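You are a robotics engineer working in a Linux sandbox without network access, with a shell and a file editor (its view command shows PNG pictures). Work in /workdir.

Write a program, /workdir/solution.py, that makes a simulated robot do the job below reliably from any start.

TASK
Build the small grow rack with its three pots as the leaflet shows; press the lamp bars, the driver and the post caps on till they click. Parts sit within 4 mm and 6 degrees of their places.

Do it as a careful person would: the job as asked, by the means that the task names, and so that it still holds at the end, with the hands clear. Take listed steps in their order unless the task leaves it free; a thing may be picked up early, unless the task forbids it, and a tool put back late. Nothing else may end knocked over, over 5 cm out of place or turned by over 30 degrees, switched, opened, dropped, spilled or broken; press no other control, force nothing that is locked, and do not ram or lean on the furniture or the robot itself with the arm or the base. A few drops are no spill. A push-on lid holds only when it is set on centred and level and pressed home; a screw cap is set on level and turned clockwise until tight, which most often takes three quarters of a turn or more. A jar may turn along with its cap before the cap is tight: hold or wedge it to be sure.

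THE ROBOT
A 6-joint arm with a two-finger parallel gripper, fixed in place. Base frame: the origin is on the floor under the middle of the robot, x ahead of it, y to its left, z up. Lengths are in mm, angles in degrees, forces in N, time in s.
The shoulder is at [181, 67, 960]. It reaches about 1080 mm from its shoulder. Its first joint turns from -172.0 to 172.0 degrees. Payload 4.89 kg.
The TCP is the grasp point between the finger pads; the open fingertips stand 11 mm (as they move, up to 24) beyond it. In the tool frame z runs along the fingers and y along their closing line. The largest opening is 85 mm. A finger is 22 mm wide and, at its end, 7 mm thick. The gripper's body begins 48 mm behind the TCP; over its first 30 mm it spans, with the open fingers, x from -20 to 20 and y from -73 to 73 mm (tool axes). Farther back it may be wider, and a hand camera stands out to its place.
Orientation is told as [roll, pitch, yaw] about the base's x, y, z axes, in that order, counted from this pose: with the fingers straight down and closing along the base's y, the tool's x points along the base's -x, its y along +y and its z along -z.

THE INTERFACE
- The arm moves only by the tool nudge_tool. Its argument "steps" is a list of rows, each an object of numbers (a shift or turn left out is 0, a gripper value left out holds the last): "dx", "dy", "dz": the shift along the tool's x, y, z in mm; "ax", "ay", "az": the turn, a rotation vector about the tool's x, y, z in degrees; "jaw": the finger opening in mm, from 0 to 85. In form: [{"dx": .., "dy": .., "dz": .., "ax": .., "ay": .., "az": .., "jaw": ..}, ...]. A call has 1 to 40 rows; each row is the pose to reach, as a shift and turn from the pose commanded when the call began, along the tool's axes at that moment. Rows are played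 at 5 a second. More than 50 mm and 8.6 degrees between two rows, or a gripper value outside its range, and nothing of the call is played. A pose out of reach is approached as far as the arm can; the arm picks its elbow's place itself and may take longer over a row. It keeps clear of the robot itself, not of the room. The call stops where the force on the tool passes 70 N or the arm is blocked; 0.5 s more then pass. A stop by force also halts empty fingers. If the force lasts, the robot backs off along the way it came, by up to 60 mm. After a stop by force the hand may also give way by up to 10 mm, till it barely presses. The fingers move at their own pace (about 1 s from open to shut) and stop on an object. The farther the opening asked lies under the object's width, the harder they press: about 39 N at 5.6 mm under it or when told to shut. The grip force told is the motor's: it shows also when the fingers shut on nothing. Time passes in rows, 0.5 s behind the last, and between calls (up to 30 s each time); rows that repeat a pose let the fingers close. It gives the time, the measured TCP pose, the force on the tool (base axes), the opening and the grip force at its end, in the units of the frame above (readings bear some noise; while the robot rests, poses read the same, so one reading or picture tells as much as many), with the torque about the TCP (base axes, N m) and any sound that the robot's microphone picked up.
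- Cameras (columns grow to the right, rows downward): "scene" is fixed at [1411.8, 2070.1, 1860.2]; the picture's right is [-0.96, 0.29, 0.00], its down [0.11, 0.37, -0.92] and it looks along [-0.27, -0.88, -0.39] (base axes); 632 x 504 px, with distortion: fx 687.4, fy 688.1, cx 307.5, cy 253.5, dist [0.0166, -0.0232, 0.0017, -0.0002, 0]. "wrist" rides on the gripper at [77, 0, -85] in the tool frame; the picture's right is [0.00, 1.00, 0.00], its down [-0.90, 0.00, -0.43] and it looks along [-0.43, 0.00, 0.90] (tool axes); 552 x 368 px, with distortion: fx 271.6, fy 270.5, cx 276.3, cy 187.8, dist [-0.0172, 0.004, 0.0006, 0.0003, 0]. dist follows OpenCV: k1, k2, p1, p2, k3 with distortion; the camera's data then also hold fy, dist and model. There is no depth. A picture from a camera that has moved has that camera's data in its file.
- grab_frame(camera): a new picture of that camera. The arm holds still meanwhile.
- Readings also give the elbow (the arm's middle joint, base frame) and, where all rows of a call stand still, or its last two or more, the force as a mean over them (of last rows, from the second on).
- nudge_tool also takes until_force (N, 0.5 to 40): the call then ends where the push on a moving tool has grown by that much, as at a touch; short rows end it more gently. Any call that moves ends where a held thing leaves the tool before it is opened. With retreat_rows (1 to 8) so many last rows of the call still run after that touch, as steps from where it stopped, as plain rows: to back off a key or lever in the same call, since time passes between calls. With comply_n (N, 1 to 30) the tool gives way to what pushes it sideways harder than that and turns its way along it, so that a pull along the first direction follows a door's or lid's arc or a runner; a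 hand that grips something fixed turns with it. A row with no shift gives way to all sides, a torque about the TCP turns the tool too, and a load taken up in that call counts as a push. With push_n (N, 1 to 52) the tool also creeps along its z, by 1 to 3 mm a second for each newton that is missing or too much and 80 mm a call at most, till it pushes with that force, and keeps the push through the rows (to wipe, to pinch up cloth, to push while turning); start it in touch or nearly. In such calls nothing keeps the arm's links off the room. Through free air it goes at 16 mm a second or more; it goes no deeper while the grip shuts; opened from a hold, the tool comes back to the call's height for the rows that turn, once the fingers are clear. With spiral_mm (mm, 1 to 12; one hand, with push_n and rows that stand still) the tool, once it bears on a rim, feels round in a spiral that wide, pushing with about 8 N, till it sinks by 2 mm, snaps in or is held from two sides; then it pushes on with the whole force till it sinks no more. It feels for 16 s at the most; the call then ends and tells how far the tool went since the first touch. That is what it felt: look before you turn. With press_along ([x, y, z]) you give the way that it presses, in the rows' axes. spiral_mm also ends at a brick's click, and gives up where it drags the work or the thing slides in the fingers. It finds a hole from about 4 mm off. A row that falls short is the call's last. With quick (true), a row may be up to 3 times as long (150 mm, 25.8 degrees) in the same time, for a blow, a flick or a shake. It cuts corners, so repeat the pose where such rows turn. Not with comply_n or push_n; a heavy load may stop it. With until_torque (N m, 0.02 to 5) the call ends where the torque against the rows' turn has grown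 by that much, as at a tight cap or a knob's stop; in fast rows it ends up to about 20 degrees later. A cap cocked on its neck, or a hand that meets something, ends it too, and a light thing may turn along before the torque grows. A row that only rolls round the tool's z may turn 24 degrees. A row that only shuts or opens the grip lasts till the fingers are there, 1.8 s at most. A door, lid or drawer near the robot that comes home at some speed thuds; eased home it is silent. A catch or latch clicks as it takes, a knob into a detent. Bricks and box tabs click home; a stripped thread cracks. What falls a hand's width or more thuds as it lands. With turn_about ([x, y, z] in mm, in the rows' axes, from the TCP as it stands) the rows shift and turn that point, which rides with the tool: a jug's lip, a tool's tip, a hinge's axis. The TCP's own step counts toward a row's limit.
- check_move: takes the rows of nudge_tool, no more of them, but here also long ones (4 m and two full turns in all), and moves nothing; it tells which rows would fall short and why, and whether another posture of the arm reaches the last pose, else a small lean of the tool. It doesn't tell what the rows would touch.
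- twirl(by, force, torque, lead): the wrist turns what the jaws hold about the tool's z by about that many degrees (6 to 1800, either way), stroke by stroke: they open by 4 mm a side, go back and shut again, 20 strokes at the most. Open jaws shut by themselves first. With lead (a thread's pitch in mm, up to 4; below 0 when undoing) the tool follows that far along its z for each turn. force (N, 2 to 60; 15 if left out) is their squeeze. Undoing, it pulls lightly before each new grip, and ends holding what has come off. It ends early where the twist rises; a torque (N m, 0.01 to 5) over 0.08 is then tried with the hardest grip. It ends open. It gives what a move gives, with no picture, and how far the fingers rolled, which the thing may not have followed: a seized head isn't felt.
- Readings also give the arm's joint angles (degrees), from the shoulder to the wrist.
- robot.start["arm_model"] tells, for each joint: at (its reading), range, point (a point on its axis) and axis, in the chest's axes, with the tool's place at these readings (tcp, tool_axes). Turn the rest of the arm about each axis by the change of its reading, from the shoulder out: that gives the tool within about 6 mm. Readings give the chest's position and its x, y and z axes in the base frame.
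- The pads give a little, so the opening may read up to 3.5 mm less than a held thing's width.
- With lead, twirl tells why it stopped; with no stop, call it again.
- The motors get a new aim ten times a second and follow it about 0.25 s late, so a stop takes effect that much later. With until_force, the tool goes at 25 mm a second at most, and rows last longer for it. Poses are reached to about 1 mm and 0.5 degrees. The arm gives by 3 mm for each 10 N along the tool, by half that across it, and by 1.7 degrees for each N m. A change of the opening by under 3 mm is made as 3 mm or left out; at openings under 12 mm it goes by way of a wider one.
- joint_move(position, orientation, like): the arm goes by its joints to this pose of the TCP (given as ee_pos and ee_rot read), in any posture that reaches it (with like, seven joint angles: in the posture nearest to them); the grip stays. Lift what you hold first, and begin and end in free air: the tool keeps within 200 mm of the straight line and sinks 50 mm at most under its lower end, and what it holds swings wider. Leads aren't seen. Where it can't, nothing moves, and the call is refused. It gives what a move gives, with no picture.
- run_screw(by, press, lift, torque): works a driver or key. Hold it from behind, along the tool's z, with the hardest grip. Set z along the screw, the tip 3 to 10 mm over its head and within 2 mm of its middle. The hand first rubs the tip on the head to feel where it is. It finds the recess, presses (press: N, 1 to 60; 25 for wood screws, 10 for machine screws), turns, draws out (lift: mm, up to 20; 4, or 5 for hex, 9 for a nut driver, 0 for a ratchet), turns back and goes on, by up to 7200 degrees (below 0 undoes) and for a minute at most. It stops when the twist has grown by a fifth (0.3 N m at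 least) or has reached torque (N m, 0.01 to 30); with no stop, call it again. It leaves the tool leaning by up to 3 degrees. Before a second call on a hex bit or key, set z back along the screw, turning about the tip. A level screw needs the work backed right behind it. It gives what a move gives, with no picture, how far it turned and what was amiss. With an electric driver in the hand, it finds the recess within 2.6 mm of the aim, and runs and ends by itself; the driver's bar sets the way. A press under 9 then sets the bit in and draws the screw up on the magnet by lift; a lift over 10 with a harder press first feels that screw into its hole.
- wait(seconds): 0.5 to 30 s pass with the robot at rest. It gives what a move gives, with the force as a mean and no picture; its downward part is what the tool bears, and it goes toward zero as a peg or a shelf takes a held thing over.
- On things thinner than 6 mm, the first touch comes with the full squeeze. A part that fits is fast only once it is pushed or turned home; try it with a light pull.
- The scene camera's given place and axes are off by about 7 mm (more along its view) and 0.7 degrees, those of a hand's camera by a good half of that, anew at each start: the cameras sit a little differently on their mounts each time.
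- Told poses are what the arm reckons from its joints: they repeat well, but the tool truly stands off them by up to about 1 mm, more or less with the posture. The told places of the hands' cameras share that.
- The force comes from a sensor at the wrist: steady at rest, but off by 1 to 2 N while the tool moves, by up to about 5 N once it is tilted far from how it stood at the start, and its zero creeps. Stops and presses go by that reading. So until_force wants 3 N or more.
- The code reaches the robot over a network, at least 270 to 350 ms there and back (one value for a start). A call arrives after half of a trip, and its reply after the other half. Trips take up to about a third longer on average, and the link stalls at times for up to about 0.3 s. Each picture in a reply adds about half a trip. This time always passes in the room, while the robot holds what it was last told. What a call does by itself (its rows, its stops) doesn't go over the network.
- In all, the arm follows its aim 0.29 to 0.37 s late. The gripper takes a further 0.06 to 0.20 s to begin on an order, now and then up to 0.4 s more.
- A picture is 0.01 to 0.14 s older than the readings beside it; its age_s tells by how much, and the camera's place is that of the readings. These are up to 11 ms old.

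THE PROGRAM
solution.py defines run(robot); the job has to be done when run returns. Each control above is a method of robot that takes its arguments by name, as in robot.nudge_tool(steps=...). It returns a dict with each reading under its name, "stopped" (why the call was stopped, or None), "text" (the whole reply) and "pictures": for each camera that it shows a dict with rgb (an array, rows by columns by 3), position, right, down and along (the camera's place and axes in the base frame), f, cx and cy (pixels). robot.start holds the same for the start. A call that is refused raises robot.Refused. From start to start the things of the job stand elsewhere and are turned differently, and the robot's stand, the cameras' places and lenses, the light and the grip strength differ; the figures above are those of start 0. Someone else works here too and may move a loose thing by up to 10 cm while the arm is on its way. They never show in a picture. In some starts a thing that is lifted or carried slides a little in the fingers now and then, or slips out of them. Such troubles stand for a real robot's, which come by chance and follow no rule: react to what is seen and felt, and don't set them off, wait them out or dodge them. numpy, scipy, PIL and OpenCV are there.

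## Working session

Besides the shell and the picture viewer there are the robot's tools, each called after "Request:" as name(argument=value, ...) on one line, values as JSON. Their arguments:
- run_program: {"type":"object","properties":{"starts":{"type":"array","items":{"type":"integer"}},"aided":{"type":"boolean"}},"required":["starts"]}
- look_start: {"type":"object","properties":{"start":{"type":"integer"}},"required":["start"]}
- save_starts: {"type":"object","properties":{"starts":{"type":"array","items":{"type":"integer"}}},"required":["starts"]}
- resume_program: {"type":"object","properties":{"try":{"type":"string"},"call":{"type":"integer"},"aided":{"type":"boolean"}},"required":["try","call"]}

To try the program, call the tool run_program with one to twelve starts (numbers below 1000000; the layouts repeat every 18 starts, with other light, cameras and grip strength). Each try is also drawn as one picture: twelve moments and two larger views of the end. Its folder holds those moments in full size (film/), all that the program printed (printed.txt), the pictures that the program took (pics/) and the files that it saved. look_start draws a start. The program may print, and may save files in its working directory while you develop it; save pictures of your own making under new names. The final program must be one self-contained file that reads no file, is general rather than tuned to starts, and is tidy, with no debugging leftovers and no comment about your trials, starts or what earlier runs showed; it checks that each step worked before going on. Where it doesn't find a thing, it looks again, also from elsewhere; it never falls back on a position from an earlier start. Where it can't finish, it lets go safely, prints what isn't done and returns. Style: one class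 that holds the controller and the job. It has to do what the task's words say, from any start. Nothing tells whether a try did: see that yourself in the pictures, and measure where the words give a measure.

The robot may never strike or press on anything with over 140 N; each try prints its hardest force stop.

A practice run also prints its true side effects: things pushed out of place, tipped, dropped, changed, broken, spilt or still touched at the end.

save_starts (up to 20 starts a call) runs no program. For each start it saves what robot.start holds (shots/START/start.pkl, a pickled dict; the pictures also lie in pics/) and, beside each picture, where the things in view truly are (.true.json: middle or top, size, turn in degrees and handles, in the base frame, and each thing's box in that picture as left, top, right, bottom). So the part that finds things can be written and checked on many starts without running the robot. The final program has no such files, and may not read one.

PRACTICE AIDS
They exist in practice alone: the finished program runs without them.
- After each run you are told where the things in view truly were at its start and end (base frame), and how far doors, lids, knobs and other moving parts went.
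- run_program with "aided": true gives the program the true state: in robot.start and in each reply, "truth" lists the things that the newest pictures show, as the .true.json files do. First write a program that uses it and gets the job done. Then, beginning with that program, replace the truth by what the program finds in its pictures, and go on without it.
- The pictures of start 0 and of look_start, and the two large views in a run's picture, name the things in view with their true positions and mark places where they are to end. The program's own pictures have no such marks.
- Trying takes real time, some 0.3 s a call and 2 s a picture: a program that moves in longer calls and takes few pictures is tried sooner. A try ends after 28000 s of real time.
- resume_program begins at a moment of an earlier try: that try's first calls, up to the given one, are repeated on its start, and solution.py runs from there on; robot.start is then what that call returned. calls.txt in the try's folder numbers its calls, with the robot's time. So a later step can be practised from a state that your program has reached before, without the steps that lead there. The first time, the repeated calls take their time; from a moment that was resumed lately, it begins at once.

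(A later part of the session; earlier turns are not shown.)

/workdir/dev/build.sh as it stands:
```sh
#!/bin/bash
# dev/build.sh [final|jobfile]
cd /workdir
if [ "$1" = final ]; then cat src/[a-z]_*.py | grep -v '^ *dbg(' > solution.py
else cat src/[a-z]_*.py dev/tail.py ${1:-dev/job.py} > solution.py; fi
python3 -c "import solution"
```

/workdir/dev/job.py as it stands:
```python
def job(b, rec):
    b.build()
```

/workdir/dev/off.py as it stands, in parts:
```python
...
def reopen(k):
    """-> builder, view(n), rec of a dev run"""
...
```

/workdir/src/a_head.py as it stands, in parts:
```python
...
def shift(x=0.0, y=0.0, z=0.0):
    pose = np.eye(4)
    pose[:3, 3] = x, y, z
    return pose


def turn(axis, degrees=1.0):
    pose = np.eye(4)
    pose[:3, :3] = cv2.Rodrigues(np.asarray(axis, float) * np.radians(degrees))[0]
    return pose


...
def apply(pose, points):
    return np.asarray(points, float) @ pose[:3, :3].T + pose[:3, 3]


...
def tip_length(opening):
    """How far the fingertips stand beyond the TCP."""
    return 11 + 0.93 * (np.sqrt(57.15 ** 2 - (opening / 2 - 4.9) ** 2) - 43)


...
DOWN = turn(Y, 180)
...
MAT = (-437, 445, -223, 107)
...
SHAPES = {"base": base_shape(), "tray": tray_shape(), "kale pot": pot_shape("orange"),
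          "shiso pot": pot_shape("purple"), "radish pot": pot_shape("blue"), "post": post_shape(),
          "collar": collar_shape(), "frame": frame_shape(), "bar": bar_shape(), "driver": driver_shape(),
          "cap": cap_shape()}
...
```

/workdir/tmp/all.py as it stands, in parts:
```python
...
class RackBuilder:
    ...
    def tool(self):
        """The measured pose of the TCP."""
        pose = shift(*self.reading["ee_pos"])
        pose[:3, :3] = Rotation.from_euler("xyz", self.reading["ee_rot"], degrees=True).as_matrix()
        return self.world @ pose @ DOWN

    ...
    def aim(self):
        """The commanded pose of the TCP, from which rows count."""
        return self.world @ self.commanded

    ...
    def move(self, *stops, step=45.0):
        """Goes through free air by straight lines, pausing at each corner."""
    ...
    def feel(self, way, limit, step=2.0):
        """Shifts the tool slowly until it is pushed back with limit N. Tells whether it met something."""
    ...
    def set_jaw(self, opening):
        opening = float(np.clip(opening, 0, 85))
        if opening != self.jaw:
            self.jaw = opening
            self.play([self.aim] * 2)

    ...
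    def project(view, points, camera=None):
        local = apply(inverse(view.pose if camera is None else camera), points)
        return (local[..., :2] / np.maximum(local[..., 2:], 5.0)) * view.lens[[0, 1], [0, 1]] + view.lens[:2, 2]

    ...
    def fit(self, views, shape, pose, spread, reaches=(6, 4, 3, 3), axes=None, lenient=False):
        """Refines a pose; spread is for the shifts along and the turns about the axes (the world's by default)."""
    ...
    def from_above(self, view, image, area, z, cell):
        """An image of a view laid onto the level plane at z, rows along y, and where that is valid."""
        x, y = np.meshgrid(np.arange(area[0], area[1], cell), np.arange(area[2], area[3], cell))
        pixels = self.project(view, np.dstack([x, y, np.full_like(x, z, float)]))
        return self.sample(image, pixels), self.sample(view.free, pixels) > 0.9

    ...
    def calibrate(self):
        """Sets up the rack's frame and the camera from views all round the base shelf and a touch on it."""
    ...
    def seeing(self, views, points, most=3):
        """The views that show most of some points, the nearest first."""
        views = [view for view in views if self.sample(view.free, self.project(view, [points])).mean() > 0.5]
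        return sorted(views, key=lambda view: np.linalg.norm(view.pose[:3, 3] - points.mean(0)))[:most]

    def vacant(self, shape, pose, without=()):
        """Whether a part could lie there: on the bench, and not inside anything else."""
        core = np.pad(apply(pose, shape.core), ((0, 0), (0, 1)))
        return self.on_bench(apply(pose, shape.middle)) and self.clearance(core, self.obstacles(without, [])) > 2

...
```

```bash
cd /workdir; for s in 0 1 3 4 8 9 12 13; do echo "== $s"; grep -h -E "DROPPED|TROUBLE" runs/035_start$s/log.txt | cut -c1-150 | uniq -c | head -24; done; cat dev/tail.py; cat dev/off.py
```

```text
== 0
      1 DROPPED kale pot [284.2 45.5 79.9|-0.0 -0.0 87.1]
      1 TROUBLE drop kale pot
      6 TROUBLE the kale pot can't be taken
== 1
      1 DROPPED tray [451.1 3.5 47.0|-0.4 0.1 47.9]
      1 TROUBLE drop tray
      1 DROPPED shiso pot [254.3 -141.2 80.4|0.0 -0.2 127.9]
      1 TROUBLE drop shiso pot
      6 TROUBLE no shiso pot is to be seen
== 3
      1 TROUBLE stopped in row 5: the held thing left the tool
      1 DROPPED shiso pot [333.5 -158.0 104.9|0.0 -0.2 118.4]
      1 TROUBLE drop shiso pot
      6 TROUBLE no shiso pot is to be seen
== 4
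      1 DROPPED radish pot [212.4 -21.6 52.7|-0.2 -0.3 98.4]
      1 TROUBLE drop radish pot
      1 DROPPED post [-157.7 43.6 52.8|0.0 0.3 89.9]
      1 TROUBLE drop post
      2 TROUBLE no post is to be seen
      1 TROUBLE the post isn't where it was seen
      1 TROUBLE no post is to be seen
      3 TROUBLE the post can't be taken
== 8
      1 DROPPED shiso pot [277.1 -200.3 80.5|0.3 1.1 49.7]
      1 TROUBLE drop shiso pot
      6 TROUBLE no shiso pot is to be seen
== 9
      1 DROPPED kale pot [250.2 56.6 79.5|-0.0 -0.4 73.7]
      1 TROUBLE drop kale pot
      1 TROUBLE the collar isn't where it was seen
      1 DROPPED bar [37.9 -190.6 112.8|0.2 -0.3 170.0]
      1 TROUBLE drop bar
      1 DROPPED driver [209.3 70.7 47.6|0.3 0.1 90.0]
      1 TROUBLE drop driver
      1 DROPPED cap [-144.2 -131.8 133.0|0.2 0.0 90.7]
      1 TROUBLE drop cap
      1 DROPPED cap [-203.8 -206.1 80.2|0.2 0.1 89.5]
      1 TROUBLE drop cap
== 12
      1 DROPPED post [-157.1 64.7 63.9|0.1 0.1 90.2]
      1 TROUBLE drop post
      1 DROPPED post [-185.5 -65.0 63.8|-0.0 0.1 90.1]
      1 TROUBLE drop post
      1 TROUBLE the post isn't where it was seen
      1 TROUBLE no post is to be seen
      3 TROUBLE the fingers met something on their way to the post
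      3 TROUBLE the fingers missed the post
== 13
      1 DROPPED tray [384.3 -45.4 48.2|-0.1 0.1 90.0]
      1 TROUBLE drop tray
      1 TROUBLE the tray has been moved
      1 DROPPED kale pot [240.8 39.4 80.5|0.2 0.0 87.2]
      1 TROUBLE drop kale pot
      1 TROUBLE the kale pot won't go into its place
      1 DROPPED shiso pot [232.9 -109.9 81.3|-0.3 -0.1 73.5]
      1 TROUBLE drop shiso pot
      1 DROPPED post [-215.5 65.3 63.6|0.0 -0.2 89.9]
      1 TROUBLE drop post
      1 DROPPED collar [161.7 -118.3 31.8|-0.0 0.0 105.2]
      1 TROUBLE drop collar
      1 DROPPED bar [0.5 -154.4 63.4|0.1 0.2 179.9]
      1 TROUBLE drop bar
      6 TROUBLE the fingers met something on their way to the bar


# ================= development only
import warnings; warnings.simplefilter("ignore", UserWarning)
import pickle as _pk, traceback as _tb, time as _time
_LOG = []; _FITS = []
def _f(T): return f"[{T[0,3]:.1f} {T[1,3]:.1f} {T[2,3]:.1f}|{' '.join('%.1f' % a for a in Rotation.from_matrix(T[:3,:3]).as_euler('xyz', degrees=True))}]"
def dbg(*a): _LOG.append(' '.join(_f(x) if isinstance(x, np.ndarray) and x.shape == (4, 4) else str(np.round(x, 2)) if isinstance(x, (np.ndarray, float, np.floating)) else str(x) for x in a))
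class _Rec:
    def __init__(s, robot): s.r = robot; s.start = robot.start; s.Refused = robot.Refused; s.n = 0; s.b = None; s.views = {}
    def __getattr__(s, name):
        def call(**k):
            r = getattr(s.r, name)(**k); s.n += 1
            if name == 'grab_frame': dbg(f'  #{s.n} pic')
            elif 'ee_pos' in r:
                s.b.reading = r
                extra = [l.replace("the commanded pose now lies on the row's line, as far along as the tool got", '').replace('the force on the tool changed by as much as was asked', 'FORCE') for l in r['text'].splitlines() if not l.startswith(('t:', 'ee_', 'wrist_f', 'torque', 'width', 'gripper_f', 'joint', 'elbow', 'chest', 'mean', 'joints allow'))]
                dbg(f'  #{s.n} t{r["t"]} n{len(k.get("steps", ()))}', {a: b for a, b in k.items() if a not in ('steps', 'press_along')} or '', s.b.tool @ DOWN, 'w', r['width'], 'g', r['gripper_force'], 'F', s.b.force.round(1), *extra)
            return r
        return call
def run(robot):
    rec = _Rec(robot); b = rec.b = RackBuilder(rec); t0 = _time.process_time()
    snap, fit = b.snap, b.fit
    def snap2():
        v = snap(); v.n = rec.n; rec.views[v.n] = (v.opening, b.world.copy(), b.mount_error.copy(), b.gain.copy(), [(p.name, p.pose.copy(), p.built_in) for p in b.parts], b.held and (b.held.name, b.held.grip.copy())); return v
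    def fit2(views, shape, pose, *a, **k):
        r = fit(views, shape, pose, *a, **k)
        _FITS.append((rec.n, [v.n for v in views], [n for n in SHAPES if SHAPES[n] is shape][0], pose.copy(), r[0].copy(), r[1], a, k)); return r
    b.snap, b.fit = snap2, fit2
    try:
        job(b, rec)
    except Exception:
        dbg(_tb.format_exc()); print(_tb.format_exc()[-300:])
    finally:
        dbg('cpu', _time.process_time() - t0); dbg('WORLD', repr(b.world.tolist()))
        open('log.txt', 'w').write('\n'.join(_LOG))
        _pk.dump(dict(views=rec.views, fits=_FITS, mount=b.mount, links=b.links, world=b.world, background=b.background), open('rec.pkl', 'wb'))
import sys,glob,pickle,time
sys.path.insert(0,'/workdir/dev')
import geo
src=''.join(open(f).read() for f in sorted(glob.glob('/workdir/src/[a-y]_*.py')))
exec(compile(src,'/workdir/tmp/all.py','exec')); open('/workdir/tmp/all.py','w').write(src)
def _f(T): return f"[{T[0,3]:.1f} {T[1,3]:.1f} {T[2,3]:.1f}|{' '.join('%.1f' % a for a in Rotation.from_matrix(T[:3,:3]).as_euler('xyz', degrees=True))}]"
def fmt(*a): return ' '.join(_f(x) if isinstance(x, np.ndarray) and x.shape == (4, 4) else str(np.round(x, 2)) if isinstance(x, (np.ndarray, float,np.floating)) else str(x) for x in a)
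VERB=[0]
def dbg(*a):
    if VERB[0]: print(fmt(*a))
NM={'drip tray':'tray','tapered collar':'collar','lamp frame':'frame','lamp bar':'bar','clip-on driver':'driver','chrome post':'post','post cap':'cap'}
def load(n):
    d=pickle.load(open(f'/workdir/data/s{n}.pkl','rb')); st=pickle.load(open(f'/workdir/shots/{n}/start.pkl','rb'))
    b=RackBuilder(SimpleNamespace(start=st))
    vs=[b.make_view(s['pic'],85) for s in d]
    for v,s in zip(vs,d): v.name=s['name']
    b.balance_colours(vs[:4])
    o=d[4]['o']; c=o+(-215*geo.U+130*geo.V); W=shift(c[0],c[1],748)@turn(Z,-135)
    b.world=inverse(W); b.finger_margin=7
    for v in vs: b.develop(v)
    b.fit_mount(vs[5:8]+vs[9:13],0.2); b.fit_mount(vs[5:8]+vs[9:13],0.2)
    for v in vs: b.develop(v)
    tr={}
    for t in d[4]['all']+[t for s in d for t in (s['truth'] or [])]:
        tr[(t['name'],tuple(t['centre']))]=t
    truth=[SimpleNamespace(name=NM.get(t['name'],t['name']),c=apply(b.world,t['centre']),yaw=(t['yaw']+135+180)%360-180,tilt=t['tilt'],z=np.array(t['foot_top_z'])-748) for t in tr.values()]
    b.uncharted=[]
    return b,vs,truth
def mosaic(b,vs,z,area=(-560,560,-300,260),cell=1.0,img=None):
    acc=0;w=0
    for v in vs:
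        im,ok=b.from_above(v,v.rgb if img is None else img(v),area,z,cell)
        x,y=np.meshgrid(np.arange(area[0],area[1],cell),np.arange(area[2],area[3],cell))
        k=ok/(1+((x-v.pose[0,3])**2+(y-v.pose[1,3])**2)/100**2)**4
        acc=acc+im.reshape(*k.shape,-1)*k[...,None]; w=w+k[...,None]
    return np.clip(acc/(w+1e-12),0,255).astype(np.uint8)[::-1,:,::-1]
def overlay(b,v,items,scale=2):
    im=cv2.resize(np.clip(v.rgb,0,255).astype(np.uint8)[:,:,::-1],None,fx=scale,fy=scale,interpolation=cv2.INTER_CUBIC).copy()
    for shape,pose in items:
        pts=b.outline(v,pose,shape)[0]
        for p in (b.project(v,apply(pose,pts))+.5)*scale-.5:
            if abs(p).max()<5000: cv2.circle(im,tuple(np.round(p).astype(int)),1 if scale>1 else 0,(0,0,255),-1)
    return im
def crop(b,v,items,centre,half,size=300):
    c=b.project(v,np.array(centre,float)); r=half*v.lens[0,0]/np.linalg.norm(v.pose[:3,3]-centre); s=size/2/r
    M=np.array([[s,0,size/2-s*c[0]],[0,s,size/2-s*c[1]]])
    im=cv2.warpAffine(np.clip((v.rgb/255)**.75*255,0,255).astype(np.uint8)[:,:,::-1].copy(),M,(size,size),flags=cv2.INTER_CUBIC)
    for shape,pose in items:
        for p in b.project(v,apply(pose,b.outline(v,pose,shape)[0]))@M[:,:2].T+M[:,2]:
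            if abs(p).max()<5000: cv2.circle(im,tuple(np.round(p).astype(int)),1,(0,0,255),-1)
    return im
import json
def run_dir(k):
    return sorted(glob.glob(f'/workdir/runs/{k}*' if '_' in str(k) or str(k).isdigit() else k))[-1]
def reopen(k):
    """-> builder, view(n), rec of a dev run"""
    d=run_dir(k); R=pickle.load(open(d+'/rec.pkl','rb')); st=pickle.load(open('/workdir/shots/0/start.pkl','rb'))
    b=RackBuilder(SimpleNamespace(start=st)); b.mount=R['mount']; b.links=R['links']; b.world=R['world']; b.finger_margin=7
    b.background=R['background']; b.uncharted=[]; cache={}
    def view(n,state=False):
        op,W,b.mount_error,b.gain,parts,held=R['views'][n]; b.world=W
        b.parts=[SimpleNamespace(name=a,shape=SHAPES[a],pose=p,built_in=c,grip=None) for a,p,c in parts]
        if n not in cache:
            f=sorted(glob.glob(d+'/pics/*_wrist.json'),key=lambda f:int(f.split('/')[-1].split('_')[0]))[1+sorted(R['views']).index(n)]
            p=json.load(open(f)); p['rgb']=cv2.imread(f[:-4]+'png')[:,:,::-1].copy()
            cache[n]=b.make_view(p,op); cache[n].n=n; cache[n].held=held
        return cache[n]
    return b,view,R
```

```bash
cd /workdir; grep -h -E "INSPECT|parts" runs/035_start0/log.txt | tail -3 | cut -c1-700; grep -h -E "INSPECT" runs/035_start4/log.txt | tail -3;  grep -h -E "INSPECT|PLAN" runs/035_start12/log.txt | tail -8; grep -h -E "INSPECT|PLAN|TROUBLE|FORCE" runs/035_start13/log.txt | tail -16 | cut -c1-200; ls runs/035_start4 runs/035_start4/film | head -40
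```

```text
INSPECT kale pot [285.2 96.7 34.6|112.0 1.1 178.4]
parts base [0.0 -0.1 -0.0|0.0 -0.0 0.0] tray [0.1 -0.4 23.7|-0.0 0.0 -179.9] frame [-406.3 -30.6 -2.1|-0.1 -0.1 26.1] kale pot [286.2 95.9 35.8|112.6 1.0 178.5] shiso pot [285.7 -135.4 0.6|-0.3 -0.3 -0.1] radish pot [278.5 -201.7 0.6|0.3 -0.1 1.7] bar [1.2 -130.5 9.4|1.6 -0.5 -0.1] bar [-64.2 -234.6 -0.5|9.5 -2.3 7.9] driver [210.5 70.8 0.1|0.1 -0.2 89.9] collar [198.0 -52.2 0.6|-1.9 -1.0 -0.4] collar [220.4 -223.0 0.7|-0.3 0.5 3.8] collar [313.4 -74.4 0.6|-2.0 0.8 2.9] collar [208.0 -120.5 0.8|2.6 1.4 90.7] cap [-136.6 -106.4 0.1|1.2 3.8 0.3] cap [-160.2 -160.5 -0.3|0.4 2.1 -0.4] cap [155.2 -184.6 -0.2|1.5 2.3 0.2] cap [155.5 -124.7 -0.4|2.6 1.6 1.2] post [-215.0 65.0 -0.0|0.0 -0.0 -0.0] po
INSPECT kale pot [285.1 96.6 34.6|112.0 1.1 178.5]
INSPECT post [-137.9 60.9 2.0|2.6 86.2 0.2]
INSPECT post [27.8 60.2 7.1|-157.1 87.5 25.3]
INSPECT post [-165.6 53.9 5.0|81.6 87.9 -163.4]
INSPECT post [-215.0 -65.0 -0.0|0.0 0.0 -0.0]
PLAN 0.08 [-0.0 0.0 165.1|180.0 0.0 180.0] [-215.0 -65.0 -0.0|0.0 0.0 75.0] [-134.7 62.6 6.0|0.0 -0.0 89.9] 28 28
INSPECT post [-215.0 -65.0 -0.0|0.0 0.0 -0.0]
PLAN 0.15 [-0.0 0.0 165.1|180.0 0.0 180.0] [-215.0 -65.0 -0.0|0.0 -0.0 120.0] [-134.7 62.6 6.0|0.0 -0.0 89.9] 28 28
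INSPECT post [-215.0 -65.0 0.0|0.0 0.0 -0.0]
PLAN 0.15 [-0.0 0.0 165.1|180.0 0.0 180.0] [-215.0 -65.0 0.0|0.0 -0.0 60.0] [-134.7 62.6 6.0|0.0 -0.0 89.9] 28 28
INSPECT post [-215.0 -65.0 -0.0|0.0 0.0 -0.0]
PLAN 0.23 [-0.0 0.0 165.1|180.0 0.0 180.0] [-215.0 -65.0 -0.0|-0.0 -0.0 135.0] [-134.7 62.6 6.0|0.0 -0.0 89.9] 28 28
TROUBLE the fingers met something on their way to the bar
INSPECT bar [0.6 -154.0 6.9|-0.0 -0.0 -0.1]
PLAN 3.84 [-0.0 0.0 31.4|180.0 0.0 180.0] [0.6 -154.0 6.9|-0.0 -0.0 -0.1] [0.6 35.8 163.8|0.0 0.0 180.0] 26 36
  #708 t1654.9 n5 {'until_force': 6} [0.5 -153.7 41.2|-0.0 -0.1 0.1] w 26.5 g 0.2 F [ 1.3 -0.6 -0.8] stopped in row 5: FORCE; 
  #709 t1656.5 n2 {'until_force': 6} [0.5 -153.4 41.1|-0.0 -0.1 0.1] w 26.5 g 0.1 F [ 1.3 -0.5 -0.7] stopped in row 2: FORCE; 
TROUBLE the fingers met something on their way to the bar
INSPECT bar [0.7 -153.8 6.9|-0.0 -0.0 -0.1]
PLAN 4.6 [3.3 0.0 28.2|180.0 -8.0 180.0] [0.7 -153.8 6.9|0.0 0.0 179.9] [0.6 35.8 163.8|-0.0 -0.0 -0.0] 26 36
  #735 t1713.5 n6 {'until_force': 6} [-3.6 -153.7 41.8|-0.2 8.0 179.6] w 26.5 g 0.3 F [ 2.  -1.3  0.4] stopped in row 6: FORCE; 
  #736 t1715.1 n4 {'until_force': 6} [-3.7 -153.5 41.8|-0.2 8.0 179.6] w 26.5 g 0.2 F [ 1.4 -0.8 -0.1] stopped in row 3: FORCE; 
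TROUBLE the fingers met something on their way to the bar
INSPECT bar [0.5 -153.8 6.9|-0.0 -0.0 -0.1]
PLAN 4.67 [-3.3 0.0 28.2|180.0 8.0 180.0] [0.5 -153.8 6.9|-0.0 -0.0 -0.1] [0.6 35.8 163.8|0.0 0.0 180.0] 26 36
  #762 t1776.8 n6 {'until_force': 6} [-3.1 -153.8 42.0|-0.3 -8.1 0.0] w 26.5 g 0.1 F [ 2.2 -1.2 -0.5] stopped in row 6: FORCE; 
  #763 t1778.3 n4 {'until_force': 6} [-3.6 -153.8 42.0|-0.2 -8.1 -0.1] w 26.5 g 0.0 F [ 2.  -1.4 -1. ] stopped in row 3: FORCE; 
TROUBLE the fingers met something on their way to the bar
runs/035_start4:
calls.txt
film
film.png
log.txt
pics
printed.txt
rec.pkl
solution.py

runs/035_start4/film:
00_0s.png
01_43s.png
02_87s.png
03_133s.png
04_193s.png
05_272s.png
06_337s.png
07_473s.png
08_660s.png
09_821s.png
10_959s.png
11_1117s.png
```

```bash
cd /workdir; cat dev/crop.py; grep -n -E "parts" runs/035_start13/log.txt | tail -1 | grep -o "bar \[[^]]*\]"; sed -n '/#70[0-9] /p' runs/035_start13/log.txt | cut -c1-160; grep -l "met something on their way to the bar" runs/0[23]*/log.txt
```

```text
# dev/crop.py RUN "n:x,y,z,half[:shape:yaw:roll];..." [size cols] : crops round world points, optional overlay
exec(open('dev/off.py').read())
b,view,R=reopen(sys.argv[1]); size=int(sys.argv[3]) if len(sys.argv)>3 else 400; ims=[]
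for w in sys.argv[2].split(';'):
    p=w.split(':'); v=view(int(p[0])); x,y,z,h=map(float,p[1].split(','))
    it=[]
    if len(p)>2:
        sh=SHAPES[p[2]]; q=list(map(float,p[3].split(','))); it=[(sh,shift(*q[:3])@turn(Z,q[3])@turn(X,q[4] if len(q)>4 else 0))]
    ims.append(crop(b,v,it,np.array([x,y,z]),h,size))
geo.sheet(ims,int(sys.argv[4]) if len(sys.argv)>4 else 3)
bar [0.1 -188.2 7.8|0.5 -0.3 0.0]
bar [0.5 -153.6 7.7|4.4 -0.4 -0.3]
  #700 pic
  #701 t1635.4 n17  [30.2 -174.2 143.2|-0.1 -4.6 145.0] w 85.3 g 0.0 F [ 1.1 -0.8 -1.9]
  #702 pic
  #703 t1639.2 n11  [-32.7 -156.2 111.3|-0.2 25.4 -175.3] w 85.3 g 0.1 F [ 2.8 -1.5 -1.5]
  #704 pic
  #705 t1644.4 n2  [-32.7 -156.0 111.3|-0.2 25.3 -175.1] w 26.5 g 0.2 F [ 2.4 -1.8 -1.9]
  #706 t1652.0 n32  [0.0 -153.7 56.6|0.1 -0.1 0.1] w 26.5 g 0.0 F [ 1.9 -0.6 -1.2]
  #707 pic
  #708 t1654.9 n5 {'until_force': 6} [0.5 -153.7 41.2|-0.0 -0.1 0.1] w 26.5 g 0.2 F [ 1.3 -0.6 -0.8] stopped in row 5: FORCE; 
  #709 t1656.5 n2 {'until_force': 6} [0.5 -153.4 41.1|-0.0 -0.1 0.1] w 26.5 g 0.1 F [ 1.3 -0.5 -0.7] stopped in row 2: FORCE; 
runs/028_start14/log.txt
runs/032_start50/log.txt
runs/035_start13/log.txt
```

```bash
cd /workdir; python3 dev/crop.py 035_start13 "700:0,-170,15,60;702:0,-170,15,60;707:0,-170,15,50" 420 3; grep -B6 "met something on their way to the bar" runs/032_start50/log.txt | cut -c1-190;  grep -E "^parts" runs/032_start50/log.txt | tail -1 | grep -o "bar \[[^]]*\]"
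```

```text
  #390 t974.4 n2  [-27.6 -148.6 111.8|0.2 25.6 -144.9] w 29.7 g 0.0 F [-0.5 -0.6 -1.6]
  #391 t977.9 n12  [-0.1 -129.8 56.8|0.0 0.1 -179.8] w 29.7 g 0.0 F [-0.2 -1.1 -0.5]
  #392 pic
HOVER bar [-0.1 -129.8 6.9|-0.0 -0.0 180.0] [-0.1 -130.0 7.1|-0.0 0.0 179.9] 0.96
  #393 t980.5 n6 {'until_force': 6} [-0.3 -130.0 40.7|0.1 0.1 -179.8] w 29.7 g 0.0 F [-1.1 -0.5  0.5] stopped in row 6: FORCE; 
  #394 t982.1 n4 {'until_force': 6} [-0.3 -129.7 40.7|0.1 0.1 -179.8] w 29.7 g 1.0 F [-0.6 -0.8  0.6] stopped in row 4: FORCE; 
TROUBLE the fingers met something on their way to the bar
bar [-5.6 -167.7 8.8|2.4 0.4 0.2]
bar [0.3 -129.4 7.4|3.2 -0.1 -0.1]
```

View /workdir/tmp/a.png

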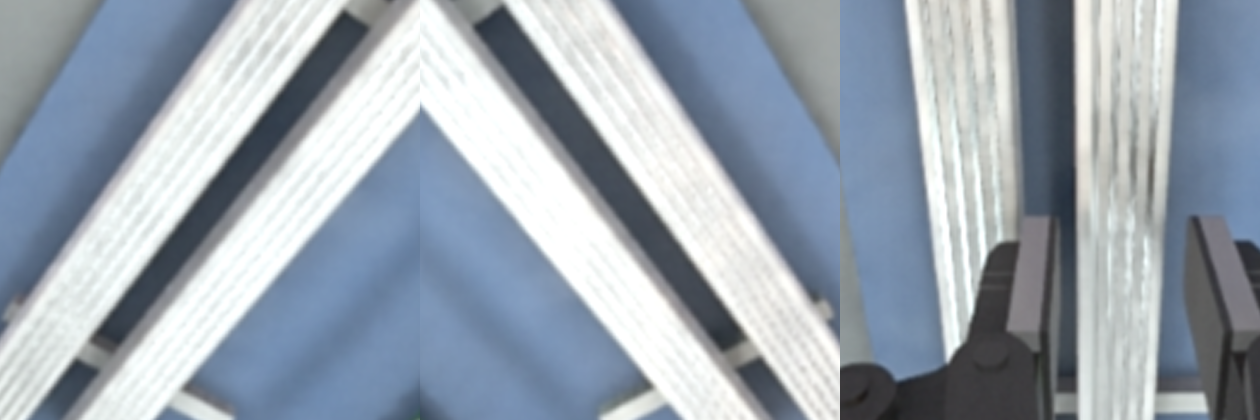

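```bash
cd /workdir; cat > dev/job_prof.py <<'EOF'

def job(b, rec):
    b.calibrate()
    for opening in (0, 60):
      b.set_jaw(opening)
      for yaw, name in ((0, 'y'), (90, 'x')) if opening == 0 else ((0, 'y'),):
        half = opening / 2 * (name == 'y')
        def at(y, depth): return shift(330, y - half, -8 - depth + tip_length(opening)) @ turn(Z, yaw) @ DOWN
        b.move(shift(z=200 - b.aim[2, 3]) @ b.aim, at(-310, -190), at(-310, -20))
        out = []
        for depth in (3, 5, 7, 10, 15, 21, 28, 36, 44) if opening == 0 else (3, 7, 15, 28, 40):
            b.move(at(-305, depth), step=10)
            hit = b.feel(50 * Y, 4, 1.0)
            out.append((depth, round(-262 - b.tool[1, 3] - half, 1), hit))
            b.move(at(-305, depth), step=10)
        print(opening, name, [(d, float(t)) for d, t, h in out])
        b.move(at(-310, -190))
EOF
dev/build.sh dev/job_prof.py
```

```text
(no output)
```

Request:
run_program(starts=[0])

```text
start 0: the program ran to its end; ended at 322 s after 99 calls; force stops 0; side effects: none; picture: runs/036_start0/film.png
truly, at the start (base frame, mm): drip tray middle [437.0, -655.0, 756.0], turned -125.0 degrees; kale pot middle [622.0, -573.0, 780.0], turned -138.0 degrees; shiso pot middle [495.0, -445.0, 780.0], turned -135.0 degrees; radish pot middle [453.0, -393.0, 780.0], turned -44.0 degrees; chrome post middle [852.0, -95.0, 835.0], turned -135.0 degrees; tapered collar middle [479.0, -337.0, 758.0], turned 85.0 degrees; chrome post middle [898.0, -141.0, 835.0], turned -135.0 degrees; tapered collar middle [560.0, -402.0, 758.0], turned -135.0 degrees; chrome post middle [944.0, -187.0, 835.0], turned -135.0 degrees; tapered collar middle [616.0, -442.0, 758.0], turned 63.0 degrees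; chrome post middle [990.0, -233.0, 835.0], turned -135.0 degrees; tapered collar middle [518.0, -508.0, 758.0], turned -110.0 degrees; lamp frame middle [1059.0, -30.0, 760.0], turned 71.0 degrees; lamp bar middle [700.0, -247.0, 763.0], turned -135.0 degrees; lamp bar middle [671.0, -127.0, 754.0], turned 53.0 degrees; clip-on driver middle [693.0, -537.0, 762.0], turned -45.0 degrees
truly, at the end (base frame, mm): drip tray middle [437.0, -655.0, 756.0], turned -125.0 degrees; kale pot middle [622.0, -573.0, 780.0], turned -138.0 degrees; shiso pot middle [495.0, -445.0, 780.0], turned -135.0 degrees; radish pot middle [453.0, -393.0, 780.0], turned -44.0 degrees; chrome post middle [852.0, -95.0, 835.0], turned -135.0 degrees; tapered collar middle [479.0, -337.0, 758.0], turned 85.0 degrees; chrome post middle [898.0, -141.0, 835.0], turned -135.0 degrees; tapered collar middle [560.0, -402.0, 758.0], turned -135.0 degrees; chrome post middle [944.0, -187.0, 835.0], turned -135.0 degrees; tapered collar middle [616.0, -442.0, 758.0], turned 63.0 degrees; chrome post middle [990.0, -233.0, 835.0], turned -135.0 degrees; tapered collar middle [518.0, -508.0, 758.0], turned -110.0 degrees; lamp frame middle [1059.0, -30.0, 760.0], turned 71.0 degrees; lamp bar middle [700.0, -247.0, 763.0], turned -135.0 degrees; lamp bar middle [671.0, -127.0, 754.0], turned 53.0 degrees; clip-on driver middle [693.0, -537.0, 762.0], turned -45.0 degrees
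0 y [(3, 8.1), (5, 8.1), (7, 13.3), (10, 14.2), (15, 14.5), (21, 14.7), (28, 14.7), (36, 15.8), (44, 26.9)]
0 x [(3, 12.8), (5, 13.3), (7, 13.0), (10, 13.0), (15, 13.0), (21, 13.2), (28, 12.9), (36, 13.2), (44, 15.8)]
60 y [(3, -6.3), (7, 10.1), (15, 15.7), (28, 15.4), (40, 19.6)]
```

```bash
cd /workdir; python3 - <<'EOF'
import glob,re
for f in sorted(glob.glob('runs/0*/log.txt')):
    L=open(f).read().splitlines(); cur=None
    for i,l in enumerate(L):
        if l.startswith('====='): cur=l[6:].split('[')[0]
        if l.startswith('PLAN'): start=re.findall(r'\[[^\]]*\]',l)[1]
        if 'left the tool' in l and l.startswith('  #'):
            nxt=[x for x in L[i:] if x.startswith('INSPECT '+cur.strip())][:1]
            print(f.split('/')[1],cur,start.split('|')[0],'->',re.findall(r'\[[^\]]*\]',l)[0].split('|')[0],re.findall(r'row \d+',l),re.findall(r' n\d+',l)[0], [x[8+len(cur):] for x in nxt])
EOF
grep -E "^candidates" runs/035_start12/log.txt | tail -12 | cut -c1-260
```

```text
011_start3 tray  [455.7 3.4 -3.8 -> [498.3 9.6 138.4 ['row 4', 'row 4']  n25 []
017_start12 driver  [209.7 70.1 -0.6 -> [209.6 70.2 179.7 ['row 4']  n24 ['[210.6 71.3 -0.5|-0.0 -0.0 89.0]']
017_start12 driver  [210.6 71.3 -0.5 -> [209.9 71.0 180.1 ['row 4']  n24 []
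020_start12 tray  [385.2 -44.4 -0.4 -> [426.5 -44.3 294.7 ['row 8']  n34 ['[386.6 -44.5 -0.5|-0.0 -0.0 89.9]']
020_start12 shiso pot  [274.4 -189.7 -0.5 -> [236.5 -163.3 118.0 ['row 5']  n19 ['[320.4 -192.2 1.2|-4.2 -0.3 -0.4]']
031_start38 shiso pot  [292.4 -115.4 0.1 -> [292.3 -120.7 121.9 ['row 5']  n24 ['[292.4 -120.5 0.0|-0.0 -0.0 10.1]']
033_start57 frame  [-428.7 -70.3 -0.7 -> [-425.6 -67.0 177.4 ['row 8']  n31 ['[-426.4 -64.2 -0.9|-0.0 0.0 148.2]']
033_start57 frame  [-426.4 -64.2 -0.9 -> [-426.5 -63.9 161.9 ['row 6']  n31 ['[-425.5 -65.7 -0.7|-0.0 0.0 148.8]']
033_start59 tray  [467.0 -22.2 -4.4 -> [504.7 -6.2 140.8 ['row 5']  n26 ['[498.8 -10.1 -5.3|-0.5 -1.6 114.5]']
033_start60 tray  [428.0 -17.8 -0.3 -> [358.6 -5.4 132.9 ['row 8']  n24 ['[393.5 -14.5 -0.4|0.0 0.0 89.0]']
033_start61 collar  [207.8 -59.2 0.0 -> [228.5 -50.8 217.9 ['row 10']  n15 ['[228.2 -52.4 -0.1|0.0 -0.0 -61.1]']
033_start61 bar  [0.7 -129.8 6.9 -> [0.7 -153.4 174.6 ['row 7']  n40 ['[1.3 -151.3 15.9|-88.8 -0.1 0.6]']
033_start65 post  [-215.0 -130.0 -0.0 -> [-215.4 -130.3 205.2 ['row 7']  n7 ['[-215.0 -130.0 -0.0|0.0 -0.0 0.0]']
033_start65 frame  [-426.3 -48.6 -0.8 -> [-106.1 -25.0 255.6 ['row 34']  n40 []
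034_start65 bar  [-0.3 -129.9 7.1 -> [-0.4 -129.8 53.9 ['row 4']  n4 ['[-0.6 -133.7 7.2|0.0 0.0 0.7]']
035_start3 tray  [455.7 3.3 -3.3 -> [498.4 9.2 139.3 ['row 5']  n5 ['[489.2 2.8 -4.6|3.9 -0.5 97.7]']
candidates [210.8 71.7 -1.4|0.1 0.0 89.9] 0.97 [196.9 56.0 28.7|96.4 89.5 96.7] 0.94
candidates [217.9 9.0 0.3|-1.4 -0.0 -0.8] 0.94 [213.8 -204.6 0.0|-0.1 0.2 2.9] 0.93 [217.3 7.5 1.6|5.8 0.7 150.1] 0.92 [209.0 -59.9 0.4|-1.6 -0.8 -1.2] 0.92 [214.0 -204.6 0.6|1.2 -0.5 -89.0] 0.92 [209.0 -59.6 0.7|0.2 -0.7 -0.5] 0.91 [214.1 -204.6 0.6|1.3 -0.7 
candidates [-142.4 -109.5 0.7|0.8 5.1 -0.8] 0.99 [-142.3 -109.5 0.2|0.6 2.5 0.7] 0.99 [-142.4 -109.4 0.3|0.8 2.9 0.7] 0.98 [-142.4 -109.5 0.4|0.8 4.0 0.3] 0.98 [138.4 -214.0 -0.2|1.8 2.5 -0.5] 0.93 [150.6 -107.1 -0.5|3.4 -0.4 -0.1] 0.93 [150.7 -107.0 -0.4|3.3 
candidates [-215.0 -130.0 -0.0|-0.0 0.0 0.0] 0.5 [-215.0 -65.0 -0.0|0.0 0.0 -0.0] 0.49 [-391.4 -126.3 6.3|2.4 89.5 122.0] 0.33 [-391.1 -129.0 6.7|0.4 88.6 120.1] 0.27 [-215.0 65.0 0.0|0.0 -0.0 0.0] 0.25 [-215.0 0.0 -0.0|0.0 -0.0 0.0] 0.21
candidates [-215.0 -65.0 0.0|0.0 0.0 -0.0] 0.48
candidates [-402.5 -93.0 -2.2|-0.0 -0.0 111.9] 0.74 [-402.5 -93.0 -2.2|-0.0 -0.0 111.9] 0.74 [-394.5 -111.5 -2.2|-1.4 0.6 111.5] 0.3 [-441.2 -105.3 0.6|0.3 0.1 110.3] 0.28
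candidates [0.6 -184.4 7.0|1.9 -0.2 -0.0] 0.95 [0.8 -130.1 7.4|0.2 -0.1 0.2] 0.87 [2.6 -177.1 17.8|79.1 -0.5 -0.0] 0.78 [69.2 200.0 -12.7|-0.2 -0.1 169.6] 0.71 [4.2 -123.8 22.8|82.9 -0.2 -0.0] 0.55 [80.6 178.2 -1.9|103.6 0.5 168.8] 0.51
candidates [210.5 71.9 -1.5|0.1 0.4 90.2] 0.96 [210.5 72.3 -1.9|0.1 0.2 90.2] 0.94 [196.7 56.9 28.0|89.1 88.8 88.9] 0.91
candidates [217.6 9.2 0.4|-1.4 0.6 -1.1] 0.94 [213.6 -204.5 0.2|-0.3 0.1 4.0] 0.94 [213.7 -204.6 0.2|-0.3 -0.2 1.0] 0.94 [217.4 8.6 0.8|4.5 0.4 149.4] 0.92 [217.8 7.9 1.3|5.1 -2.0 -149.4] 0.9 [208.9 -119.6 0.5|-0.6 -0.6 -3.4] 0.88 [208.9 -59.7 0.4|-1.7 -0.8 -1
candidates [-142.4 -109.5 0.1|0.4 3.9 -0.5] 0.97 [-142.3 -109.5 0.0|-0.1 2.0 0.3] 0.97 [150.5 -107.2 -0.3|3.4 1.1 0.5] 0.95 [138.3 -214.1 -0.2|1.2 2.3 -1.2] 0.91 [150.6 -107.0 -0.4|4.3 -0.6 0.1] 0.9 [-143.0 -109.0 1.4|14.8 2.7 60.4] 0.87 [1.3 -241.8 -8.8|-2.6 
candidates [-215.0 -65.0 -0.0|0.0 0.0 -0.0] 0.49 [-215.0 -130.0 -0.0|-0.0 0.0 0.0] 0.49 [-391.2 -124.0 6.2|-0.1 88.8 121.3] 0.34 [-215.0 65.0 -0.0|0.0 -0.0 0.0] 0.25 [-376.5 -204.3 6.0|0.3 88.7 108.5] 0.23 [-215.0 -0.0 -0.0|0.0 -0.0 -0.0] 0.21
candidates [-215.0 -65.0 -0.0|0.0 0.0 -0.0] 0.47
```

```bash
cd /workdir; python3 - <<'EOF'
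import glob,re,numpy as np
pres=[];absn=[];insp=[]
for f in sorted(glob.glob('runs/03[1-4]*/log.txt')):
    L=open(f).read().splitlines(); taken=0
    for i,l in enumerate(L):
        if l.startswith('===== post'): taken+=1
        if l.startswith('candidates'):
            m=re.findall(r'\[-215.0 (-?\d+.0) -?0.0\|[^\]]*\] ([\d.]+)',l)
            if L[i+1].startswith('INSPECT post') and m: insp.append(float(m[0][1]))
            elif m and taken==0: pres+=[float(x[1]) for x in m]
            elif m: absn+=[float(x[1]) for x in m]
for n,a in (('survey',pres),('later',absn),('inspect',insp)): print(n,len(a),np.percentile(a,[0,2,10,50,90,100]).round(2))
EOF
grep -E "^parts|DROPPED" runs/035_start12/log.txt | grep -o -E "DROPPED.*|post \[[^]]*\]" | head -24 | tr '\n' ' '; grep -n "pic" runs/035_start12/log.txt | tail -16 | tr '\n' ' '
```

```text
survey 184 [0.72 0.74 0.81 0.9  1.   1.09]
later 4 [0.48 0.5  0.6  0.9  0.94 0.95]
inspect 142 [0.63 0.68 0.77 0.88 0.96 0.99]
post [-215.0 65.0 -0.0|0.0 -0.0 -0.0] post [-215.0 -65.0 -0.0|0.0 0.0 0.0] post [-215.0 0.0 -0.0|0.0 0.0 0.0] post [-215.0 -130.0 -0.0|0.0 0.0 -0.0] DROPPED post [-157.1 64.7 63.9|0.1 0.1 90.2] post [-215.0 -65.0 -0.0|0.0 0.0 0.0] post [-215.0 -0.0 -0.0|0.0 0.0 -0.0] post [-215.0 -130.0 -0.0|0.0 0.0 -0.0] DROPPED post [-185.5 -65.0 63.8|-0.0 0.1 90.1] post [135.0 62.6 5.6|0.1 -0.2 90.0] post [-215.0 -130.0 -0.0|0.0 0.0 -0.0] post [-215.0 -65.0 -0.0|0.0 0.0 -0.0] post [135.0 62.6 5.6|0.1 -0.2 90.0] post [-215.0 -130.0 -0.0|0.0 0.0 -0.0] post [135.0 62.6 5.6|0.1 -0.2 90.0] post [135.6 -61.9 5.5|-0.1 0.0 90.0] post [-215.0 -65.0 -0.0|0.0 0.0 -0.0] post [135.0 62.6 5.6|0.1 -0.2 90.0] post [135.6 -61.9 5.5|-0.1 0.0 90.0] post [-215.0 -65.0 -0.0|0.0 0.0 -0.0] post [135.0 62.6 5.6|0.1 -0.2 90.0] post [135.6 -61.9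 5.5|-0.1 0.0 90.0] post [-215.0 -130.0 -0.0|0.0 0.0 0.0] post [-215.0 -65.0 -0.0|0.0 0.0 -0.0] 612:  #441 pic 614:  #443 pic 616:  #445 pic 618:  #447 pic 620:  #449 pic 630:  #451 pic 632:  #453 pic 646:  #463 pic 648:  #465 pic 650:  #467 pic 652:  #469 pic 654:  #471 pic 656:  #473 pic 666:  #475 pic 668:  #477 pic 682:  #487 pic 
```

```bash
cd /workdir; cat > tmp/up.py <<'EOF'
exec(open('dev/off.py').read())
b,view,R=reopen('035_start12')
print(apply(b.world,[[771,14,748],[842,-98,748]]))
vs=[view(n) for n in (463,465,467,469,471,473)]
ims=[np.clip(v.rgb,0,255).astype(np.uint8)[:,:,::-1] for v in vs[2:]]
cv2.imwrite('tmp/a.png',np.vstack([np.hstack(ims[:2]),np.hstack(ims[2:])]))
b2,view2,R2=reopen('035_start4'); print(apply(b2.world,[[993,-325,754]]))
EOF
python3 tmp/up.py
```

```text
[[-1.85343574e+02 -6.55255945e+01 -9.73699205e-02]
 [-1.56797471e+02  6.39739035e+01 -9.70953276e-02]]
[[-201.51692989  132.16428938    5.92072668]]
```

View /workdir/tmp/a.png

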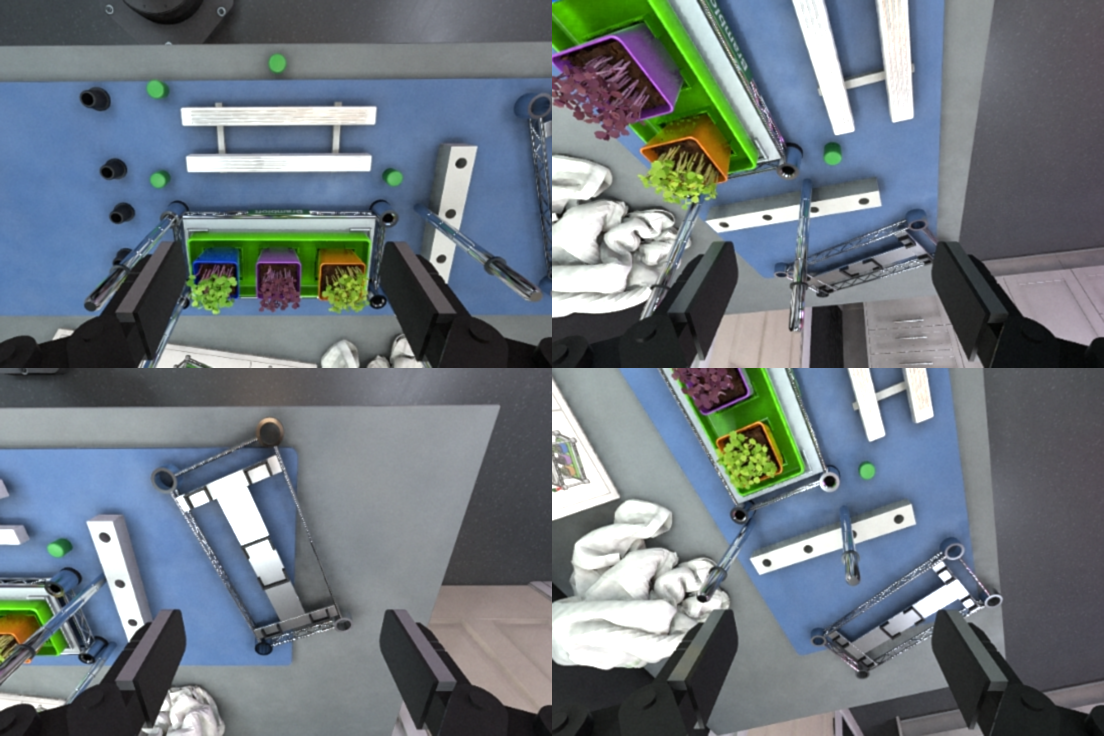

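```bash
cd /workdir; cat > tmp/up.py <<'EOF'
exec(open('dev/off.py').read())
def spot_upright(self, views, cell=3.0):
    total, weights = 0.0, 12.0
    for view in views:
        columns, rows = np.meshgrid(*map(np.arange, view.size))
        nadir = self.project(view, view.pose[:3, 3] - 100 * Z)
        outward = np.exp(1j * np.arctan2(rows - nadir[1], columns - nadir[0]))[..., None]
        slopes = (cv2.Sobel(view.rgb, -1, 1, 0) + 1j * cv2.Sobel(view.rgb, -1, 0, 1)) / 8 / outward
        across, along = (np.linalg.norm(part, axis=2) for part in (slopes.imag, slopes.real))
        plumb = ((across - 2 * along).clip(0) / (across + 4)).astype(np.float32)
        for z in range(40, 171, 10):
            laid, valid = self.from_above(view, plumb, MAT, z, cell)
            total, weights = total + laid * valid, weights + valid
    score = gaussian_filter(total / weights, 1.0)
    rows, columns = np.nonzero(score == maximum_filter(score, 7))
    order = np.argsort(-score[rows, columns])[:10]
    return score, [(score[rows[k], columns[k]], shift(MAT[0] + cell * columns[k], MAT[2] + cell * rows[k])) for k in order]
ims=[]
for run,ns in (('035_start12',(463,465,467,469,471,473)),('034_start65',None),('033_start57',None)):
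    b,view,R=reopen(run)
    if ns is None:
        ns=[f[1] for f in R['fits'] if f[2]=='tray'][0]; ns=[n for n in sorted(R['views']) if n<=[f[0] for f in R['fits'] if f[2]=='tray'][0]][-6:]
    vs=[view(n) for n in ns]
    b.parts=[p for p in b.parts if p.built_in]
    t=time.time(); score,c=spot_upright(b,vs); print(run,time.time()-t)
    sh=SHAPES['post']
    for s,p in c:
        f,met=b.fit(b.seeing(vs,apply(p,sh.core)),sh,p,(3,3,.01,.01,.01,.01),(5,4,3))
        print('  ',round(s,2),p[:2,3],f[:2,3].round(1),round(met,2),b.vacant(sh,p))
    ims.append(cv2.resize(np.clip(score*600,0,255).astype(np.uint8)[::-1],None,fx=2,fy=2))
cv2.imwrite('tmp/a.png',np.vstack(ims))
EOF
python3 tmp/up.py
```

```text
035_start12 0.20859551429748535
   0.36 [  49. -196.] [  49.1 -196.4] 0.58 True
   0.29 [-182.  -64.] [-184.7  -65.1] 0.8 True
   0.25 [-152.   59.] [-152.8   59.5] 0.68 True
   0.22 [133. -64.] [135.7 -63. ] 0.71 False
   0.21 [ 112. -199.] [ 112.3 -199.8] 0.25 True
   0.21 [ -26. -199.] [ -26.  -197.9] 0.3 True
   0.2 [ -44. -196.] [ -44.4 -195. ] 0.34 True
   0.2 [133.  65.] [134.8  65.7] 0.87 False
   0.19 [ 307. -220.] [ 305.2 -217.7] 0.17 True
   0.19 [ 331. -220.] [ 332.2 -217.9] 0.12 True
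034_start65 0.18436646461486816
   0.31 [-212.  -64.] [-214.8  -64.6] 0.83 True
   0.29 [-215.   -1.] [-215.     0.3] 0.82 True
   0.28 [-218. -127.] [-215.6 -129.6] 0.71 True
   0.25 [-215.   59.] [-214.9   65.5] 0.87 True
   0.23 [-242.  -52.] [-242.3  -53.4] 0.4 True
   0.22 [-188.  -16.] [-186.6  -17.1] 0.51 True
   0.19 [-260.  -46.] [-260.   -47.3] 0.39 True
   0.19 [  97. -220.] [  97.9 -220. ] 0.31 True
   0.19 [-197.   50.] [-198.2   49.1] 0.44 True
   0.18 [  76. -217.] [  76.6 -217.2] 0.28 True
033_start57 0.1912376880645752
   0.44 [  46. -196.] [  45.8 -196. ] 0.52 True
   0.3 [-212.  -64.] [-214.1  -66. ] 0.74 True
   0.28 [-212. -127.] [-214.1 -130.4] 0.7 True
   0.26 [-212.   -1.] [-213.7   -0.8] 0.77 True
   0.24 [ -29. -196.] [ -27.8 -195.7] 0.27 True
   0.22 [409. -19.] [410.5 -18.8] 0.3 True
   0.21 [-437.    5.] [-439.8   11.4] 0.3 True
   0.2 [-275.  -37.] [-273.  -37.] 0.32 True
   0.19 [-167.  -31.] [-165.3  -32.4] 0.38 True
   0.19 [-206.   59.] [-207.6   57.1] 0.58 True
```

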